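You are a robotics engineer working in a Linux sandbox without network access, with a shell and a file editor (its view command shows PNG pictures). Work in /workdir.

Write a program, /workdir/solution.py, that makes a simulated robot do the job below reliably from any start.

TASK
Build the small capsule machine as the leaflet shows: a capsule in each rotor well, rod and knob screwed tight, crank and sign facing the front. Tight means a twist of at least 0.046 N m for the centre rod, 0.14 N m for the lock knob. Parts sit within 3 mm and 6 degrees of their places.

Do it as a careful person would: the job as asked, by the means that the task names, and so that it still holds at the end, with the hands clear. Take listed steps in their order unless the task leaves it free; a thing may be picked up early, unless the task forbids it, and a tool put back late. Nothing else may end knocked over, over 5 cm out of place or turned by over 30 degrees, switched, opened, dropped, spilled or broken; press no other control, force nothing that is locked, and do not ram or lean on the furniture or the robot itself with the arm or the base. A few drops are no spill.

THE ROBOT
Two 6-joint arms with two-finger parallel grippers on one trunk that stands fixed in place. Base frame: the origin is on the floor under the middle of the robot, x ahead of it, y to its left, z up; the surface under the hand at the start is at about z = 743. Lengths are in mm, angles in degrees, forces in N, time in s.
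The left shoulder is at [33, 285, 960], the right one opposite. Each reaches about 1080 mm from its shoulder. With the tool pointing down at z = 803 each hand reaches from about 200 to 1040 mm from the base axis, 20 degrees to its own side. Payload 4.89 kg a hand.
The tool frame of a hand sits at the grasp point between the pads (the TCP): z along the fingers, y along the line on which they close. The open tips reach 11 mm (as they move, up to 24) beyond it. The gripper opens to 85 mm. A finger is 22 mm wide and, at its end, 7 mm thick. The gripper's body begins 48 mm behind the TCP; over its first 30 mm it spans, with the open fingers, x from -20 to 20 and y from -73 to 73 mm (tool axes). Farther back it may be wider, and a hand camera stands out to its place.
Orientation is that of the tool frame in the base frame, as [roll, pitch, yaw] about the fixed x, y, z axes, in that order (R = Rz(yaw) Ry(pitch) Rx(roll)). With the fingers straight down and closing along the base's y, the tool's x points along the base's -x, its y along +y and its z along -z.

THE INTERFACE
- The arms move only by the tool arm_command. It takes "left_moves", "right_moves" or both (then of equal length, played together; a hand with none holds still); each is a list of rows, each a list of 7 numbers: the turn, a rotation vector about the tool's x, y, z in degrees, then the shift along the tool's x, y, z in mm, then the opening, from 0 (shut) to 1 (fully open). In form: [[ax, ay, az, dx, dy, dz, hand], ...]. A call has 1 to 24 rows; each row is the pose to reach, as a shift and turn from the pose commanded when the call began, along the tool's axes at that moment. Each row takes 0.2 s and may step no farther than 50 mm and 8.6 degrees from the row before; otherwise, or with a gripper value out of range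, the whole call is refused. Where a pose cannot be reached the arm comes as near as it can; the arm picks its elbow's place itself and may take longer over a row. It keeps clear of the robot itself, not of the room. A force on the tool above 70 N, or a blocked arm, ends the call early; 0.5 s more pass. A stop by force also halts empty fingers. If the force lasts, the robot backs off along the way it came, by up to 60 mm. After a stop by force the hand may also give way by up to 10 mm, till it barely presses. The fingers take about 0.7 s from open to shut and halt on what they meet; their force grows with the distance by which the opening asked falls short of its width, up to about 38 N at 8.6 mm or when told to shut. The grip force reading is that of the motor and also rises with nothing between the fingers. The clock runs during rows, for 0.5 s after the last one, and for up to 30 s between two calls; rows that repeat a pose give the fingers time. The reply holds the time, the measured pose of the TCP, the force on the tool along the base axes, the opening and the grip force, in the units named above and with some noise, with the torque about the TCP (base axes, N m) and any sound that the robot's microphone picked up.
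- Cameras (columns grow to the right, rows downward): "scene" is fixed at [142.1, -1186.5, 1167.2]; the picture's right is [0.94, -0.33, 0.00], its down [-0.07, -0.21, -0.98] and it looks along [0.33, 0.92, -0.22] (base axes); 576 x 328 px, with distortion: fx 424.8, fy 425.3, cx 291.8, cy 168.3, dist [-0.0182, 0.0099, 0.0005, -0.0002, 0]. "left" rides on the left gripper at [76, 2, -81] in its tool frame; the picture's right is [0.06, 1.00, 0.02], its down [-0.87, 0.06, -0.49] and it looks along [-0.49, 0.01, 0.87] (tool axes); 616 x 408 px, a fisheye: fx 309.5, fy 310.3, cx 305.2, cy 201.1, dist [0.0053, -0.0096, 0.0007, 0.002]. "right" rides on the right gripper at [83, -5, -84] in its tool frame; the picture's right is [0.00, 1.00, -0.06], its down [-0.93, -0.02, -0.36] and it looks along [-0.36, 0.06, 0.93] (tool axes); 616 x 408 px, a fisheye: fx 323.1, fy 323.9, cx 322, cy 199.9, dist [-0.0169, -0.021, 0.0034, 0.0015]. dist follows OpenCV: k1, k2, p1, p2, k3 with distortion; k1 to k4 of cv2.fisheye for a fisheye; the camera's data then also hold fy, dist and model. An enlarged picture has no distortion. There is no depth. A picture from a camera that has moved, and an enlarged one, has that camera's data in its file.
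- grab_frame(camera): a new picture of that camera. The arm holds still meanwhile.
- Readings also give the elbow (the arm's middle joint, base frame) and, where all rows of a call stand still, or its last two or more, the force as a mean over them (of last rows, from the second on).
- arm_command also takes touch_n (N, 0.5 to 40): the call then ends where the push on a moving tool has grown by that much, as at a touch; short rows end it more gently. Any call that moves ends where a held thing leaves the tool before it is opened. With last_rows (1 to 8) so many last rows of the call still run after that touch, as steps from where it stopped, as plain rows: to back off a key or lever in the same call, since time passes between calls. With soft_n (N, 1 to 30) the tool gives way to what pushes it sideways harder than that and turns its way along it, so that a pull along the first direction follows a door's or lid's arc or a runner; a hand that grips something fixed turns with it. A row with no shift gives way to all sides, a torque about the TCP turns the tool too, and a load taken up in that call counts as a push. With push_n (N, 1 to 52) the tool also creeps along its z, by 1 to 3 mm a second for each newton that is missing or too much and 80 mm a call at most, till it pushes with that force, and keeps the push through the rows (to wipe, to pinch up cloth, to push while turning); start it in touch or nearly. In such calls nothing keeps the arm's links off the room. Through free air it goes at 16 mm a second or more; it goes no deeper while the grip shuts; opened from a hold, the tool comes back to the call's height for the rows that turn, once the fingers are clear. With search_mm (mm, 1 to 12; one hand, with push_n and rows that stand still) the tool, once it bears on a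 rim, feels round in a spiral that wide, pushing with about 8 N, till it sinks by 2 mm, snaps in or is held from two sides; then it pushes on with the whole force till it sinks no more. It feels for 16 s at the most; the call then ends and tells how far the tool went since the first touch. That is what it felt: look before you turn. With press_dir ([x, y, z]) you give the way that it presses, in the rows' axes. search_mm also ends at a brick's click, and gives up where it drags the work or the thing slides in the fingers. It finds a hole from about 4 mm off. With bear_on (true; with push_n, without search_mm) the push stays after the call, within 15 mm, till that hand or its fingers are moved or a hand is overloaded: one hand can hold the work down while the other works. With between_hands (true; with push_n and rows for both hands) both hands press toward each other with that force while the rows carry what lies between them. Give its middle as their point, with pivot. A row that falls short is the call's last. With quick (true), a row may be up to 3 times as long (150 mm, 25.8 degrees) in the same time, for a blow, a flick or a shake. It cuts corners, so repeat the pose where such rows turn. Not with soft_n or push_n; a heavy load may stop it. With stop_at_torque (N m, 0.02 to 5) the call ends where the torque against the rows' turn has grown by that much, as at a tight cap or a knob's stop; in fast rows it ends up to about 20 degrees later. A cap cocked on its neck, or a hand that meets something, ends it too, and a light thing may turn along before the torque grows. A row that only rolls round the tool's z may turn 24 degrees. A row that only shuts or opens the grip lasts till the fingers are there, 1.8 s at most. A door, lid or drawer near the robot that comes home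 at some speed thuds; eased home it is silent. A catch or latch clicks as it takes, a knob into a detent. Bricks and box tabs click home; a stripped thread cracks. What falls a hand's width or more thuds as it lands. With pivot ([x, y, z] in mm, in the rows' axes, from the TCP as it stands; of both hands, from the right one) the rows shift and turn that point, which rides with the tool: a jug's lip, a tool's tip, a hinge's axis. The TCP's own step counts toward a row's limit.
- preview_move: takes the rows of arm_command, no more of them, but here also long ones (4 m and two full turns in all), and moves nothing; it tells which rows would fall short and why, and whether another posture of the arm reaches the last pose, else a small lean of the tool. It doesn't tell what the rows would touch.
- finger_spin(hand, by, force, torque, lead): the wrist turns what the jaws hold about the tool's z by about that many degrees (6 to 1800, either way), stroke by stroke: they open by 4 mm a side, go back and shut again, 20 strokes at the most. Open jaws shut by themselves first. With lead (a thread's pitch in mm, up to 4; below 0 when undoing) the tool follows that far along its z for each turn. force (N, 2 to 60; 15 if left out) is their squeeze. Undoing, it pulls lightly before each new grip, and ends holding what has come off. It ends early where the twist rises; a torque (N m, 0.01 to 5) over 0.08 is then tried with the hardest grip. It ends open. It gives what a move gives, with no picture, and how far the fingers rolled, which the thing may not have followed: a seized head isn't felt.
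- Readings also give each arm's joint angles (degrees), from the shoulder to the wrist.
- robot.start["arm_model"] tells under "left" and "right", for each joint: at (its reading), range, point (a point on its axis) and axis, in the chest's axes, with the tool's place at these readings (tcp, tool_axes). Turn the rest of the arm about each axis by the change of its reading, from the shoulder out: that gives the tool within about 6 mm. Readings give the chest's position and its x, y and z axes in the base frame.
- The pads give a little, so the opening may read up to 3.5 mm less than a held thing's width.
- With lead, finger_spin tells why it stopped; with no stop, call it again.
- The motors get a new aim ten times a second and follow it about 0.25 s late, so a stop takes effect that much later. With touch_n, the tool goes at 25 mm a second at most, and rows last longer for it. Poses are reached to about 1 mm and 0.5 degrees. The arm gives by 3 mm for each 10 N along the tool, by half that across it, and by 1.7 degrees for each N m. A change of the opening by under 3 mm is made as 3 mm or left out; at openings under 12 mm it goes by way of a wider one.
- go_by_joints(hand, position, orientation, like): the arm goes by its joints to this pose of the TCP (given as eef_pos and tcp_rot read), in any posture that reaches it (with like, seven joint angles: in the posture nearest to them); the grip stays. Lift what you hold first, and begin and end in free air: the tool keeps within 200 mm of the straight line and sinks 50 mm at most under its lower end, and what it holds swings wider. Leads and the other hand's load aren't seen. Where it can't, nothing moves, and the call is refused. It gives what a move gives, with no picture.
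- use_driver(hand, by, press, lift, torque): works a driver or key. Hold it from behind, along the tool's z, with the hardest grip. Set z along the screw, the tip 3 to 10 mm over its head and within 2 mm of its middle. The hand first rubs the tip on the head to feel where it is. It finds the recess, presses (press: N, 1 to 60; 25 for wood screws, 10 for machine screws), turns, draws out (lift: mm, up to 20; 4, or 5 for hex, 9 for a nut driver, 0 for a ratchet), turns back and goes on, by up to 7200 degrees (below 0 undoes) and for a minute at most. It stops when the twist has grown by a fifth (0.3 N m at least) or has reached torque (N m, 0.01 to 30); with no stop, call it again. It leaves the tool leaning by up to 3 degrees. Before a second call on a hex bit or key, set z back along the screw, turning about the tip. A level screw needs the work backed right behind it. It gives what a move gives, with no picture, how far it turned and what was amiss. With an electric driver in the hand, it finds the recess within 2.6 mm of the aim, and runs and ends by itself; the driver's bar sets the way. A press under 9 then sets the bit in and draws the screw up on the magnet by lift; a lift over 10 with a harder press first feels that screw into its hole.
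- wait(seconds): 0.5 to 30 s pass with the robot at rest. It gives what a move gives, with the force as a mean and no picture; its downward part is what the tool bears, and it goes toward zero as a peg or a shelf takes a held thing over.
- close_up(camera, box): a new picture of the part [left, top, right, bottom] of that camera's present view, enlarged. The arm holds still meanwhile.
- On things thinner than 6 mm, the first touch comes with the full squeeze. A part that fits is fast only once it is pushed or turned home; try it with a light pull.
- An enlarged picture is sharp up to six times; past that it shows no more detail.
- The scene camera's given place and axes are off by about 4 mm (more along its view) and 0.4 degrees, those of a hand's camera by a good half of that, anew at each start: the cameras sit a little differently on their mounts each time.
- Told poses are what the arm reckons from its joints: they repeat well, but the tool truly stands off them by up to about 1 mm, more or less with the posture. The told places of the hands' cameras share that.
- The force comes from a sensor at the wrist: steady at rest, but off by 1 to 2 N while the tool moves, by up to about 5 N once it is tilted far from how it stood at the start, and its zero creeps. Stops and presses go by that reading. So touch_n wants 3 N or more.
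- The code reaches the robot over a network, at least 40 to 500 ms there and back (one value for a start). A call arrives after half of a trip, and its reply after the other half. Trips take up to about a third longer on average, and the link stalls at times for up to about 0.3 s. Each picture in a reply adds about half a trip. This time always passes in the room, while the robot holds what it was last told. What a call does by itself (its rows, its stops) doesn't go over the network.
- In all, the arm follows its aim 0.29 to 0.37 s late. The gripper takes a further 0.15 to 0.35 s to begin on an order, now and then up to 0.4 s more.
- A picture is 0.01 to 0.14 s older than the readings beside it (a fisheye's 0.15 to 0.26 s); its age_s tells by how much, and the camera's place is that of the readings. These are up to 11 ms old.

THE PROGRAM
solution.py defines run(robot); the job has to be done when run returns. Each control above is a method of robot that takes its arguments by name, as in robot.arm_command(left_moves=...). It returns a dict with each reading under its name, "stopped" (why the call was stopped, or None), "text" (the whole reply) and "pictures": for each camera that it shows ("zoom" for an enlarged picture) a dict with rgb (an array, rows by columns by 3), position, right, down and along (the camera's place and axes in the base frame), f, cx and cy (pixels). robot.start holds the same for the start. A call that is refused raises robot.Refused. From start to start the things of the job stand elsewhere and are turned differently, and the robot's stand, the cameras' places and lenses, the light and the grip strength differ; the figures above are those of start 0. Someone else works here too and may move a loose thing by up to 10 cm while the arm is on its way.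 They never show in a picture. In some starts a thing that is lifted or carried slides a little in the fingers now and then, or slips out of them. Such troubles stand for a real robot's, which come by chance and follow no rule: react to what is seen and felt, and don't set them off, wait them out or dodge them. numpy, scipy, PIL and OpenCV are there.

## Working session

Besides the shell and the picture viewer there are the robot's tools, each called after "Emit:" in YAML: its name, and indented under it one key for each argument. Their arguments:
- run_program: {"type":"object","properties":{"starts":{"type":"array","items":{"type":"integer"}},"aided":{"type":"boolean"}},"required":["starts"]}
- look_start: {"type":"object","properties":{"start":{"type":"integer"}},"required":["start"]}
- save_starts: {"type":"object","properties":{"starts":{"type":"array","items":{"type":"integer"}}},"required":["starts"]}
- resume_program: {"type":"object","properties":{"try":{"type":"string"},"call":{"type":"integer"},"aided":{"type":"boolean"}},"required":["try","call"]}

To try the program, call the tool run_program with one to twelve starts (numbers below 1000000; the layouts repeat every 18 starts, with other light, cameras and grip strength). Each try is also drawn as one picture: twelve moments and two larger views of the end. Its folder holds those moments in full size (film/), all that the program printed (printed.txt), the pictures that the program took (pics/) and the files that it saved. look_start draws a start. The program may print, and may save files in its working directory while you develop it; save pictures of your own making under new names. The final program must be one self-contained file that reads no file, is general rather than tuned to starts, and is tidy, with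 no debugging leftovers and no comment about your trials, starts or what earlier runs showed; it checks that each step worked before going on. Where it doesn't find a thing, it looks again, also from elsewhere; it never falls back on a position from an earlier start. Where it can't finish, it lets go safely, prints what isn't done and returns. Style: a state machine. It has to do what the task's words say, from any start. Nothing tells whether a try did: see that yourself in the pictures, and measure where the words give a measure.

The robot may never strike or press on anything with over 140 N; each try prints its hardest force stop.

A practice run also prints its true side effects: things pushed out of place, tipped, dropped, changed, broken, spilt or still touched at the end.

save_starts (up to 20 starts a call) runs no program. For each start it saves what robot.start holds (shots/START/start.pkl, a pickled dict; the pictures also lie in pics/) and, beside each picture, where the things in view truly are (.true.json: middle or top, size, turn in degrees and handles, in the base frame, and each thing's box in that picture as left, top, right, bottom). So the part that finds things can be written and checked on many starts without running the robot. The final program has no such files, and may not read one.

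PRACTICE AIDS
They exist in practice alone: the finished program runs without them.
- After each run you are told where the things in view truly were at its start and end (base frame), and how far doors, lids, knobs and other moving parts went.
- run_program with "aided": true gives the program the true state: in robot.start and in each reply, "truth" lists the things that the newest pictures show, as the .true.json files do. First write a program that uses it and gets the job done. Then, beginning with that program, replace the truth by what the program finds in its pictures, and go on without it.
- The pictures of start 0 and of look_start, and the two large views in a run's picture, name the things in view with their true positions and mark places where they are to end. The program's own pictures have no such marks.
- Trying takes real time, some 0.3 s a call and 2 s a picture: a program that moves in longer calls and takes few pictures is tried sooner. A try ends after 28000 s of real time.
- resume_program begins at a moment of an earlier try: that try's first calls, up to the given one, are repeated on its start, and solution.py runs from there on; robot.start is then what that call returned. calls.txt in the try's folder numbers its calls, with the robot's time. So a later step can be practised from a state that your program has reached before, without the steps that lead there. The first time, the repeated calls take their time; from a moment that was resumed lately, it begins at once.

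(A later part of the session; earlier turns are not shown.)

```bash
        height = (plan.base.pose @ plan.seat @ inverse(plan.hold(self.part.scale)))[2, 3] + 2
        rig.slide(hand, hand.rolled(shift(z=height - hand.aim[2, 3]) @ hand.aim, -140))
        unloaded, twists = hand.torque[2], []
        rig.set_jaws(hand, 0)
        while hand.roll(hand.aim) < 140 and (len(twists) < 8 or max(twists[-3:]) > 0.04):
            rows = [hand.aim @ turn(Z, angle) for angle in (0, 0, 2, 4, 6, 8)]
            rig.follow(hand, rows, push_n=15)
            twists.append(hand.torque[2] - unloaded)
            log('twist', twists[-1], hand.force, hand.pose[:3, 3])  #D
            if sum(reading > 1.7 * self.step.torque + 0.05 for reading in twists[-3:]) >= 2:
                return State.RELEASE
        return State.RELEASE if np.median(twists[-5:]) > 1.2 * self.step.torque else State.RUN_DOWN

    def release(self):
        self.let_go(self.plan.hand, 100 if self.part.name in ("capsule", "guard") else BACK_OFF)
        return State.PUSH_HOME if self.part.name == "scoop" else State.CHECK

    def push_home(self):
        """Push the scoop the rest of its way with the finger tips."""
        rig, hand, housing = self.rig, self.plan.hand, self.housing
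        tool = self.plan.stations()[-1] @ inverse(self.plan.hold(housing.scale))
        leaning, inward = pose(housing.world((0, -74.5, 19)), tool[:3, :3]), housing.pose[:3, 1]
        home = leaning @ shift(x=-10 * np.sign(inward @ leaning[:3, 0]), z=1 - tip_reach(20))
        hand.opening = 20
        rig.slide(hand, pose(-28 * inward) @ home @ shift(z=-40), pose(-28 * inward) @ home, step=15)
        rig.feel(hand, pose(3 * inward) @ home, step=2, force=3)
        log('push', (hand.pose[:3, 3] - home[:3, 3]) @ inward)  #D
        rig.slide(hand, pose(-12 * inward) @ home, pose(-12 * inward) @ home @ shift(z=-BACK_OFF), step=15)
        return State.CHECK

    def check(self):
        part, plan, things = self.part, self.plan, self.room.things
        seat = self.machine[plan.base] @ plan.seat
        part.pose = self.housing.pose @ seat
        views, _ = self.look_at_machine(part.pose[:3, 3])
        part.pose = seated = self.housing.pose @ seat
        offsets = np.outer(np.arange(0, 25), -self.remaining()[1])
        share = search(views, [part], free(part, (3, 3, 3, 1, 1, 1)), [()], offsets, things)
        distance, angle = apart(seated, part.pose)
        log('SEATED', part.name, share, merit(views, [part], things), delta(seated, part.pose))  #D
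        shot('check_' + part.name, views, [*self.landmarks(), part], things)  #D
        if share < 0.3:
            raise Trouble("it is not on its seat")
        if distance > 2.7 or angle > 5:
            return State.PUSH_HOME if part.name == "scoop" and self.visits[State.PUSH_HOME] < 3 else State.PLAN
        self.machine[part] = seat
        self.steps.pop(0)
        self.visits.clear()
        if not self.steps:
            return State.END
        return State.PLAN if self.loose(self.step.part) else State.SURVEY

    def recover(self):
        for hand in self.rig.hands:
            self.put_back(hand)
        return State.SURVEY


def run(robot):
    Job(robot).run()
EOF
python3 - <<'EOF'
from ed import sub
sub('a_','import enum\n','import collections\nimport contextlib\nimport copy\nimport enum\n')
sub('c_','''        if self.load is not None:
            self.load.pose = self.pose @ self.hold
''','''        self.torque = np.array(reply[self.name + "_ft_torque"])
        if self.load is not None:
            self.load.pose = self.pose @ self.hold

    def take(self, load, hold):
        self.load, self.hold, self.least_width = load, hold, max(1.0, self.width - 3.5)
''')
sub('c_','self.name, self.load, self.hold = name, None, np.eye(4)','self.name, self.load, self.hold, self.least_width = name, None, np.eye(4), 0.0')
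sub('c_','''            if reply["stopped"] or "push_n" in options:
''','''            if hand.load is not None and hand.width < hand.least_width:
                hand.load = None
                hand.rest()
                raise Trouble("it slipped out of the fingers")
            if reply["stopped"] or "push_n" in options:
''')
sub('d_','''        trials.append((support.max(), freedom.value + np.r_[sign * offsets[support.argmax()], 0, 0, 0, 0]))''','''        trials.append((support.max(), freedom.value + np.r_[sign * offsets[support.argmax()] @ axes, 0, 0, 0, 0]))''')
sub('d_','''    for guess in guesses:
''','''    axes = next(iter(freedom.frames.values()))[:3, :3]
    for guess in guesses:
''')
sub('f_','''    def places(self''','''    def can_put(self, part, step, base):
        """Whether some hand could bring the part in, however it had taken it."""
        cloud, way = self.cloud(part), np.array(step.way) * part.scale
        plans = (Plan(hand, grasp, 0.0, base, pose(np.array(step.seats[0]) * part.scale), way)
                 for hand in self.hands for grasp in GRASPS[part.name])
        return any(self.way_in(plan, part, cloud, 0.7, step.spare) is not None for plan in plans)

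    def places(self''')
sub('f_','''                poses += [pose((spot - body.middle) * (1, 1, 0)) @ about(body.middle, turn(Z, angle)) @ body.pose''','''                poses += [pose(spot) @ turn(Z, angle) @ pose(-foot) @ body.pose''')
sub('f_','''        reach = length((body.skin - body.middle)[:, :2]).max()
''','''        foot = np.r_[body.middle[:2], body.skin[:, 2].min() if body.pose[2, 2] < 0.99 else body.pose[2, 3]]
        reach = length((body.skin - foot)[:, :2]).max()
''')
s=open('/workdir/src/z_dev.py').read()
i=s.index('def truth_things'); j=s.index('import io')
s=s[:i]+'''def audit(job):
    log('things', ' '.join(f"{t.name.replace(' ', '_')}:{t.middle[0]:.0f},{t.middle[1]:.0f},{t.middle[2] - job.room.table:.0f}/{heading(t.pose[:3, 0]):.0f}" for t in job.room.things if t not in job.machine))
    if not _JOB: return
    ims = [cv2.resize(overlay(v, job.room.things, job.room.things), (616, 408)) for v in job.views[-8:]]
    cv2.imwrite(f'survey{_N[0]:03d}.jpg', np.vstack([np.hstack(ims[i:i + 2]) for i in range(0, len(ims) - 1, 2)])[..., ::-1])
'''+s[j:]
s=s.replace("    print(_LOG[-1])\n","").replace("if k != 'handlers'})","if k != 'handlers'})")
open('/workdir/src/z_dev.py','w').write(s)
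s=open('ld.py').read()
s=s.replace("job.machine=[]","job.machine={}").replace("if m: job.machine.append(b)","if n=='housing': job.housing=b\n        if m: job.machine[b]=None").replace("job.machine.sort(key=lambda b:b.name!='housing')","job.machine={b:inverse(job.housing.pose)@b.pose for b in sorted(job.machine or [job.housing],key=lambda b:b.name!='housing')}")
s+='''def state_at(run,call,name=None):
    d=glob.glob(f'/workdir/runs/{run}*')[0]; K=load(run); job,_=job_at(K,dict(table=743,things=[],mounts=[],views=[]))
    st=[s for s in pickle.load(open(d+'/states.pkl','rb')) if s[0]<=call and name in (None,s[1])][-1]; restore(job,st[2]); return job,K
'''
open('ld.py','w').write(s)
s=open('t_plan.py').read()
s=s[:s.index("; job.machine=job.room.named")]+'''
    job.housing=job.room.named('housing')[0]; job.machine={job.housing:np.eye(4)}; job.room.scale=job.housing.scale
    return job
if __name__=='__main__':
  import sol; sol.log=lambda *a:None
  for s in map(int,sys.argv[1:]):
    job=world(s); out=[]; t=time.time(); room=job.room
    room.borders=table_borders([View(job.rig.robot.start['pictures'][h.name],h,job.rig.hands) for h in job.rig.hands],743); room.front=(room.cloud()@room.borders[0,:3]).min()
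    while job.steps and len(out)<25:
        st=job.step
        try: job.make_plan()
        except Trouble: out.append(st.part.upper()+'!'); break
        p=job.plan
        if p.base is None: job.part.pose=p.seat; out.append(f'[{job.part.name}:{p.hand.name[0]}>{p.seat[0,3]:.0f},{p.seat[1,3]:.0f}/{heading(p.seat[:3,0]):.0f}]'); continue
        out.append(f"{st.part[:2]}:{p.hand.name[0]}"); job.machine[job.part]=job.machine[p.base]@p.seat; job.steps.pop(0)
    print(s,' '.join(out),round(time.time()-t),flush=True)
'''
open('t_plan.py','w').write(s)
EOF
cd ..; python3 build.py; cd dev; export OMP_NUM_THREADS=1; (timeout 550 python3 t_plan.py 0 1 2 3 4 5 6 7 8 > /tmp/a.txt 2>&1 &  timeout 550 python3 t_plan.py 9 10 11 12 13 14 15 16 17 >/tmp/b.txt 2>&1; wait); cat /tmp/a.txt /tmp/b.txt
```

```text
0 pl:r sc:l ro:l ro:l ca:l ca:l ca:l ca:l gu:l ho:r co:r kn:l si:r 6
1 pl:r sc:l ro:l ro:l ca:l ca:l ca:l ca:l gu:l ho:l co:r kn:l si:r 5
2 [housing:r>700,-44/179] pl:r sc:l ro:l ro:l ca:l ca:l ca:l ca:l gu:r ho:r co:r kn:l si:r 12
3 [housing:r>616,-120/90] pl:r sc:r ro:r ro:r ca:r ca:r ca:l ca:l gu:r ho:r co:r kn:l si:r 11
4 [housing:r>762,-197/-41] pl:r sc:r ro:r ro:r ca:r ca:r ca:r ca:r gu:r ho:r co:r kn:r si:r 10
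5 pl:r sc:r ro:r ro:r ca:r ca:r ca:l [capsule:l>640,60/-140] ca:r gu:r ho:r co:r [knob:l>520,0/-90] kn:r si:r 5
6 PLATE! 18
7 pl:r sc:l ro:l ro:l ca:l ca:l ca:l ca:l gu:r ho:r co:r kn:l si:r 6
8 pl:r sc:r ro:r ro:r ca:l ca:l ca:l ca:r gu:l ho:r co:r kn:r si:r 5
9 pl:r sc:l ro:r ro:r ca:l ca:l ca:l ca:l gu:r ho:r co:r kn:l si:r 4
10 [housing:l>758,23/38] pl:r sc:r ro:r ro:l ca:l ca:l ca:l ca:l gu:l ho:l co:l kn:l si:r 9
11 [housing:r>600,-36/-6] pl:r sc:r ro:l ro:r ca:r ca:r ca:r ca:l gu:r ho:r co:r kn:l si:r 10
12 pl:r sc:r ro:l ro:l ca:l ca:l ca:l ca:l gu:l ho:r co:r kn:l si:r 5
13 [housing:l>637,122/65] pl:l sc:l ro:l ro:l ca:l ca:l ca:l ca:l gu:l ho:l co:r kn:l si:r 16
14 [housing:l>762,-43/-156] pl:r sc:r ro:l ro:l ca:l ca:l ca:l ca:l gu:l ho:r co:r kn:l si:r 7
15 pl:r sc:l ro:l ro:l ca:l ca:l ca:l ca:l gu:l ho:r co:r kn:l si:r 5
16 pl:r sc:r ro:r ro:r ca:l ca:l ca:r ca:r gu:l ho:r co:r kn:l si:r 6
17 [housing:l>662,97/-141] pl:r sc:l ROTOR! 115
```

```bash
cd /workdir; ls; wc -l src/*.py; cat build.py
```

```text
build.py
dev
pics
runs
shots
solution.py
src
start0
  306 src/a_geom.py
  128 src/b_parts.py
  213 src/c_arm.py
  276 src/d_vision.py
  216 src/e_find.py
  213 src/f_room.py
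  506 src/g_job.py
   98 src/z_dev.py
 1956 total
"""build.py [final | offline | only=a,b | resume=RUNDIR:CALL | extra=FILE]: joins src/ into solution.py (and dev/sol.py)."""
import glob,sys,pickle,zlib,base64
fs=sorted(glob.glob('/workdir/src/[a-y]_*.py')); src=''.join(open(f).read() for f in fs)
opt=dict(a.split('=') for a in sys.argv if '=' in a); resume=None
if 'resume' in opt:
    d,n=opt['resume'].split(':'); d=glob.glob(f'/workdir/runs/{d}*')[0]
    st=[s for s in pickle.load(open(d+'/states.pkl','rb')) if s[0]==int(n)][0]; print('resume',d,st[:2])
    resume=base64.b64encode(zlib.compress(pickle.dumps((pickle.load(open(d+'/keep.pkl','rb'))[0],st[0],st[2])))).decode()
dev=src+f"\nONLY = {opt['only'].split(',') if 'only' in opt else None}\nRESUME = {resume!r}\n"+open('/workdir/src/z_dev.py').read()
open('/workdir/dev/sol.py','w').write(dev)
if 'extra' in opt: dev+=open(opt['extra']).read()
if 'final' in sys.argv: out=''.join(l for l in src.splitlines(True) if not l.rstrip().endswith('#D'))
else: out=dev
if 'offline' not in sys.argv: open('/workdir/solution.py','w').write(out)
compile(out,'solution.py','exec')
```

```bash
cd /workdir; cat src/a_geom.py src/b_parts.py
```

```text
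import collections
import contextlib
import copy
import enum
import functools
import itertools
from dataclasses import dataclass, field, replace

import cv2
import numpy as np
from scipy.spatial import KDTree
from scipy.spatial.transform import Rotation

HANDS = ("left", "right")
X, Y, Z = np.eye(3)


# ---------------------------------------------------------------- poses (4 x 4, mm, degrees)

def pose(position=(0, 0, 0), axes=None):
    result = np.eye(4)
    result[:3, 3] = position
    if axes is not None:
        result[:3, :3] = axes
    return result


def shift(x=0.0, y=0.0, z=0.0):
    return pose((x, y, z))


def turn(axis, angle):
    return pose(axes=cv2.Rodrigues(np.radians(angle) * np.asarray(axis, float))[0])


def twist(six):
    """The pose of a shift (first three numbers) and a rotation vector (last three)."""
    return pose(six[:3]) @ turn(six[3:6], 1.0)


def rotation_vector(frame):
    return Rotation.from_matrix(frame[:3, :3]).as_rotvec(degrees=True)


def inverse(frame):
    axes = frame[:3, :3].T
    return pose(-axes @ frame[:3, 3], axes)


def carry(frame, points):
    return np.asarray(points, float) @ frame[:3, :3].T + frame[:3, 3]


def length(vectors):
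    return np.linalg.norm(vectors, axis=-1)


def unit(vectors):
    return vectors / np.maximum(length(vectors), 1e-9)[..., None]


def heading(vector):
    return float(np.degrees(np.arctan2(vector[1], vector[0])))


def wrap(angle):
    return (angle + 180.0) % 360.0 - 180.0


def apart(a, b):
    """The distance and the angle between two poses."""
    step = inverse(a) @ b
    return float(length(step[:3, 3])), float(length(rotation_vector(step)))


def blend(a, b, share):
    step = inverse(a) @ b
    return a @ twist(share * np.r_[step[:3, 3], rotation_vector(step)])


# ---------------------------------------------------------------- solids

EDGE_STEP = 2.0


def line_samples(a, b):
    count = max(2, int(length(b - a) / EDGE_STEP + 0.37))
    share = (np.arange(count)[:, None] + 0.75) / (count + 0.5)
    return a + share * (b - a), np.tile(unit(b - a), (count, 1))


def ring(count, first=X, second=Y):
    angles = np.linspace(0, 2 * np.pi, count, endpoint=False)
    return np.outer(np.cos(angles), first) + np.outer(np.sin(angles), second)


def slab_span(origin, direction, low, high):
    direction = np.where(np.abs(direction) < 1e-9, 1e-9, direction)
    a, b = (low - origin) / direction, (high - origin) / direction
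    return np.minimum(a, b), np.maximum(a, b)


def round_span(origin, direction, radius):
    a = np.maximum((direction ** 2).sum(-1), 1e-12)
    b = (origin * direction).sum(-1)
    gap = b * b - a * ((origin ** 2).sum(-1) - radius ** 2)
    root = np.sqrt(np.maximum(gap, 0))
    return np.where(gap > 0, (-b - root) / a, np.inf), np.where(gap > 0, (-b + root) / a, -np.inf)


class Solid:
    """A convex solid with convex holes. Its creases are rows of point, tangent and a face normal."""

    holes = ()

    def minus(self, *holes):
        self.holes = holes
        return self

    def creases(self):
        return np.zeros((0, 9))

    def outline(self, eye):
        return np.zeros((0, 6))


class Block(Solid):
    def __init__(self, xs, ys, zs):
        spans = [sorted(s) if np.ndim(s) else (-s / 2, s / 2) for s in (xs, ys, zs)]
        self.low, self.high = np.array(spans, float).T

    def distance(self, points):
        out = np.maximum(self.low - points, points - self.high)
        return length(np.maximum(out, 0)) + np.minimum(out.max(-1), 0)

    def span(self, origin, direction, grow):
        near, far = slab_span(origin, direction, self.low - grow, self.high + grow)
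        return near.max(-1), far.min(-1)

    def skin(self, step):
        ticks = [np.linspace(a, b, 2 + int((b - a) / step)) for a, b in zip(self.low, self.high)]
        points = np.stack(np.meshgrid(*ticks), -1).reshape(-1, 3)
        return points[self.distance(points) > -0.01]

    def creases(self):
        rows = []
        for axis, u, v in itertools.product(range(3), (self.low, self.high), (self.low, self.high)):
            i, j = (axis + 1) % 3, (axis + 2) % 3
            a, b = self.low.copy(), self.high.copy()
            a[i] = b[i] = u[i]
            a[j] = b[j] = v[j]
            points, tangents = line_samples(a, b)
            rows.append(np.c_[points, tangents, np.tile(np.eye(3)[i], (len(points), 1))])
        return np.vstack(rows)


class Disc(Solid):
    def __init__(self, diameter, ends, at=(0, 0, 0), axis=2):
        self.radius, self.ends = diameter / 2, sorted(ends)
        self.at, self.axis = np.array(at, float), np.eye(3)[axis]
        self.across = 1 - self.axis
        self.low = self.at + self.axis * self.ends[0] - self.across * self.radius
        self.high = self.at + self.axis * self.ends[1] + self.across * self.radius

    def distance(self, points):
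        along = points @ self.axis
        out = np.stack([length((points - self.at) * self.across) - self.radius,
                        np.maximum(self.ends[0] - along, along - self.ends[1])], -1)
        return length(np.maximum(out, 0)) + np.minimum(out.max(-1), 0)

    def span(self, origin, direction, grow):
        a = round_span((origin - self.at) * self.across, direction * self.across, self.radius + grow)
        b = slab_span(origin @ self.axis, direction @ self.axis, self.ends[0] - grow, self.ends[1] + grow)
        return np.maximum(a[0], b[0]), np.minimum(a[1], b[1])

    def spokes(self, count):
        return ring(int(count), np.roll(self.axis, 1), np.roll(self.axis, 2))

    def skin(self, step):
        rings = [(self.radius, h) for h in np.linspace(*self.ends, 2 + int(np.ptp(self.ends) / step))]
        rings += itertools.product(np.arange(step / 2, self.radius, step), self.ends)
        return np.vstack([self.at + self.axis * h + r * self.spokes(4 + 6 * r / step) for r, h in rings])

    def creases(self):
        out = self.spokes(max(24, 2 * np.pi * self.radius / EDGE_STEP))
        return np.vstack([np.c_[self.at + self.axis * end + self.radius * out, np.cross(self.axis, out), out]
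                          for end in self.ends])

    def outline(self, eye):
        toward = (eye - self.at) * self.across
        ratio = self.radius / max(length(toward), 1e-6)
        if ratio > 0.9 or self.ends[1] - self.ends[0] < 5:
            return np.zeros((0, 6))
        side = np.cross(self.axis, unit(toward)) * np.sqrt(1 - ratio ** 2)
        feet = [self.at + self.radius * (unit(toward) * ratio + sign * side) for sign in (-1, 1)]
        return np.vstack([np.hstack(line_samples(*(foot + self.axis * end for end in self.ends))) for foot in feet])


class Ball(Solid):
    def __init__(self, diameter, at):
        self.radius, self.at = diameter / 2, np.array(at, float)
        self.low, self.high = self.at - self.radius, self.at + self.radius

    def distance(self, points):
        return length(points - self.at) - self.radius

    def span(self, origin, direction, grow):
        return round_span(origin - self.at, direction, self.radius + grow)

    def skin(self, step):
        return self.at + self.radius * unit(Block(*[1.5 * self.radius] * 3).skin(step))

    def outline(self, eye):
        toward, ratio = unit(eye - self.at), min(0.9, self.radius / length(eye - self.at))
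        side = unit(np.cross(toward, (1.0, 0.3, 0.01)))
        out = ring(48, side, np.cross(toward, side))
        return np.c_[self.at + self.radius * (toward * ratio + out * np.sqrt(1 - ratio ** 2)), np.cross(toward, out)]


class Shape:
    """A union of solids; it tells which of its edges a camera sees."""

    def __init__(self, *solids, clear=False):
        self.solids, self.clear = solids, clear
        self.low = np.min([s.low for s in solids], 0)
        self.high = np.max([s.high for s in solids], 0)
        self.middle = (self.low + self.high) / 2
        self.radius = length(self.high - self.low) / 2

    def skin(self):
        step = 6.0 if self.radius < 200 else 15.0
        points = np.vstack([piece.skin(step) for s in self.solids for piece in (s, *s.holes)])
        near = [self.distance(points + offset) < 0 for offset in itertools.product((-0.3, 0.3), repeat=3)]
        return points[np.any(near, 0) & ~np.all(near, 0)]

    def creases(self):
        rows = np.vstack([piece.creases() for s in self.solids for piece in (s, *s.holes)])
        points, first, second = rows[:, :3], rows[:, 6:], np.cross(rows[:, 3:6], rows[:, 6:])
        filled = sum(self.distance(points + a * first + b * second) < 0 for a in (-0.2, 0.2) for b in (-0.2, 0.2))
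        return rows[filled % 2 == 1, :6]

    def distance(self, points):
        return np.min([np.max([s.distance(points)] + [-h.distance(points) for h in s.holes], 0)
                       for s in self.solids], 0)

    def hides(self, points, eye):
        direction, reach = unit(eye - points), length(eye - points)
        hidden = np.zeros(len(points), bool)
        for solid in () if self.clear else self.solids:
            near, far = solid.span(points, direction, -0.1)
            near, far = np.maximum(near, 0), np.minimum(far, reach)
            met = far > near
            for hole in solid.holes if met.any() else ():
                a, b = hole.span(points, direction, 0.1)
                met &= (a > near) | (b < far)
            hidden |= met
        return hidden

    def all_edges(self, eye):
        return np.vstack([self.creases] + [s.outline(eye) for s in self.solids])

    def edges(self, eye):
        rows = self.all_edges(eye)
        return rows[~self.hides(rows[:, :3], eye)]


@dataclass(eq=False)
class Body:
    """A shape at a pose and a size in the base frame."""

    shape: Shape
    pose: np.ndarray
    scale: float = 1.0
    name: str = ""

    def moved(self, new_pose):
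        return replace(self, pose=new_pose)

    def world(self, points):
        return carry(self.pose, np.asarray(points) * self.scale)

    def local(self, points):
        return carry(inverse(self.pose), points) / self.scale

    @property
    def middle(self):
        return self.world(self.shape.middle)

    @property
    def radius(self):
        return self.shape.radius * self.scale

    @property
    def skin(self):
        return self.world(self.shape.skin)

    def distance(self, points, limit=60.0):
        """The least distance to any of the points, up to the limit."""
        points = self.local(points)
        points = points[((points > self.shape.low - limit) & (points < self.shape.high + limit)).all(1)]
        return min(limit, self.shape.distance(points).min() * self.scale) if len(points) else limit

    def hides(self, points, eye):
        return self.shape.hides(self.local(points), self.local(eye))


# ---------------------------------------------------------------- the kit
# Sizes are nominal: the kit's common scale is measured. In every part's frame z is up and -y is the front.

@dataclass(frozen=True, eq=False)
class Grasp:
    """The pose of the finger tips in a part's frame, the width between the pads and a cost."""

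    tips: np.ndarray
    width: float
    cost: float


def pinches(centre, closing, width, depth, leans, turns=(0,), cost=0.0):
    """Grasps about one pinch point, leaning about the closing line and repeated round the part's z."""
    grasps = []
    for lean, sign, angle in itertools.product(leans, (1, -1), turns):
        along, across = turn(closing, lean)[:3, :3] @ -Z, sign * closing
        tips = pose(np.array(centre) + along * depth, np.c_[np.cross(across, along), across, along])
        grasps.append(Grasp(turn(Z, angle) @ tips, width, cost + abs(lean) / 10))
    return grasps


ROUND = range(0, 180, 30)
SQUARE = (0, 90, 180, 270)
DECK = 85.0
WELLS = 31.0 * ring(4)


def bored(diameter, ends, bore):
    return Disc(diameter, ends).minus(Disc(bore, ends))


SHAPES = {
    "housing": Shape(
        Block(116, 116, (DECK, 91)).minus(Block(107.1, 107.1, (DECK, 91))),
        Block(115, 115, (3, DECK)).minus(Block(58.4, (-57.5, -6), (6, 33))),
        Block(14, 14, (DECK, 101.2)), Disc(5.8, (101.2, 112)), Block(66, (-65.6, -57.5), (33, 36)),
        *[Block((28.8 * side, 33 * side), (-65.6, -57.5), (36, 78.5)) for side in (-1, 1)],
        *[Block((23 * side, 28.8 * side), (-65.6, -62.8), (36, 78.5)) for side in (-1, 1)]),
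    "plate": Shape(Block(56, (-4, 0), (1.5, 52)), Disc(36, (-8, -4), (0, 0, 30), axis=1),
                   Block(32, (-21.5, -8), (26, 34))),
    "scoop": Shape(Block(56, 68, (0, 24)).minus(Block(50, 62, (3, 24)))),
    "rotor": Shape(Disc(98, (0, 12)).minus(Block(14.6, 14.6, (0, 12)), *[Disc(29.8, (0, 12), at) for at in WELLS]),
                   Disc(26, (12, 30)).minus(Block(14.6, 14.6, (12, 30)))),
    "rod": Shape(Disc(12, (0, 80.7)), Disc(6, (80.7, 92.7))),
    "capsule": Shape(Ball(28, (0, 0, 14))),
    "guard": Shape(bored(47.7, (0, 4), 13), bored(21.9, (4, 20), 13)),
    "hopper": Shape(Block(106.1, 106.1, (0, 85.2)).minus(Block(100.1, 100.1, (0, 85.2))), clear=True),
    "cover": Shape(Block(112.2, 112.2, (6, 10)).minus(Disc(13, (6, 10))), bored(26, (10, 22), 13),
                   Block(99, 99, (0, 6)).minus(Block(93, 93, (0, 6))),
                   Block(68.2, (36.5, 47.5), (10, 20)).minus(Block(60.8, (40.1, 43.9), (10, 20)))),
    "knob": Shape(Disc(29, (0, 18.5))),
    "sign": Shape(Block(60, 3.1, (0, 50))),
    "sign holder": Shape(Block(170, 60, (0, 16)).minus(Block((9, 71), 4.5, (4, 16)), Block((-71, -9), 4.5, (4, 16)))),
    "capsule holder": Shape(Block(205, 50, (0, 16))),
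    "leaflet": Shape(Block(430, 4, (0, 305))),
}


@dataclass(frozen=True)
class Colour:
    """A range of hues and strengths of View.tint."""

    hue: float
    leeway: float
    least: float
    most: float


TEAL, WHITE, PRINTED = Colour(178, 25, 35, 200), Colour(0, 180, 0, 14), Colour(0, 180, 35, 200)
COLOURS = {"housing": TEAL, "cover": TEAL, "knob": WHITE, "scoop": Colour(-52, 25, 55, 200),
           "rotor": Colour(-84, 14, 50, 200), "guard": Colour(68, 25, 30, 200), "capsule": Colour(-130, 35, 15, 70)}

# The turns at which a part has much the same outline, and the coloured patches that tell them apart.
LOOK_ALIKE = {"housing": SQUARE, "cover": SQUARE, "plate": SQUARE, "scoop": (0, 90), "sign": (0, 180)}
PATCHES = {"housing": [(Block((24 * side, 32 * side), (-66, -65.8), (38, 77)), WHITE) for side in (-1, 1)]
           + [(Block((29.5 * side, 32.5 * side), (-65, -59), (78.6, 78.8)), WHITE) for side in (-1, 1)],
           "cover": [(Block(62, (37.5, 46.5), (20.1, 20.3)), WHITE)],
           "sign": [(Block(46, (-1.9, -1.7), (20, 44)), PRINTED), (Block(46, (1.7, 1.9), (20, 44)), WHITE)]}

# How parts lie on the table (tilts about their x), and where they stand in their holders.
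TILTS = {"plate": (53, -90), "rod": (90,), "sign": (90, -90), "hopper": (0, 90)}
HOLDERS = {"capsule": ("capsule holder", [(way * x, 0, 8) for x in (44, 6, -32, -70) for way in (1, -1)]),
           "rod": ("capsule holder", [(-82, 0, 4), (82, 0, 4)]), "sign": ("sign holder", [(-42, 0, 4), (42, 0, 4)])}

GRASPS = {
    "housing": pinches((0, 0, 95), X, 14, 6, (0,), (0, 90)),
    "plate": pinches((0, -4, 43), Y, 8, 6, (0,)) + pinches((0, -2, 44), X, 56, 7, (0, -15, -30), cost=2),
    "scoop": pinches((0, -25, 16), X, 56, 6, (20, 30), (0, 180)),
    "rotor": pinches((0, 0, 23), X, 26, 8, (0,), ROUND),
    "rod": pinches((0, 0, 64), X, 12, 12, (0,), ROUND),
    "capsule": pinches((0, 0, 14), X, 28, 4.5, (0,), range(0, 180, 15)),
    "guard": pinches((0, 0, 15), X, 22, 6, (0,), ROUND),
    "hopper": pinches((0, 51.55, 73), Y, 3, 13, (0,), SQUARE),
    "cover": pinches((0, 0, 17), X, 26, 5, (0,), ROUND),
    "knob": pinches((0, 0, 11), X, 29.5, 7, (0,), ROUND),
    "sign": pinches((0, 0, 42), Y, 3, 9, (0,)),
}


@dataclass(frozen=True)
class Step:
    """One part of the leaflet: its seat on the part under it, and its way there (offsets from the seat)."""

    part: str
    base: str
    seats: tuple
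    turns: tuple
    way: tuple
    spare: float = 0.0  # how far short of the way's end the fingers may let go
    torque: float = 0.0  # the least twist that counts as tight, N m


ANY_TURN = tuple(range(0, 360, 15))
STEPS = (
    Step("plate", "housing", ((0, -58.3, 36),), (0,), ((0, -1.5, 65), (0, -1.5, 47), (0, 0, 44), (0, 0, 20)), spare=8),
    Step("scoop", "housing", ((0, -40.5, 6),), (0, 180), ((0, -86, 5), (0, -56, 1.3), (0, -8, 1.3)), spare=10),
    Step("rotor", "housing", ((0, 0, DECK),), SQUARE, ((0, 0, 38), (0, 0, 22), (0, 0, 0))),
    Step("rod", "housing", ((0, 0, 103),), ANY_TURN, ((0, 0, 22), (0, 0, 15), (0, 0, 5)), torque=0.046),
    *[Step("capsule", "rotor", tuple(WELLS), ANY_TURN, ((0, 0, 40), (0, 0, 20), (0, 0, 4)), spare=2)] * 4,
    Step("guard", "housing", ((0, 0, 115),), ANY_TURN, ((0, 0, 92), (0, 0, 85), (0, 0, 3)), spare=6),
    Step("hopper", "housing", ((0, 0, DECK),), SQUARE, ((0, 0, 125), (0, 0, 16), (0, 0, 9), (0, 0, 0))),
    Step("cover", "hopper", ((0, 0, 79.2),), (0,), ((0, 0, 42), (0, 0, 30), (0, 0, 0))),
    Step("knob", "housing", ((0, 0, 186.5),), ANY_TURN, ((0, 0, 21), (0, 0, 14), (0, 0, 5)), torque=0.14),
    Step("sign", "cover", ((0, 42, 10),), (0,), ((0, 0, 22), (0, 0, 13), (0, 0, 0))),
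)
```

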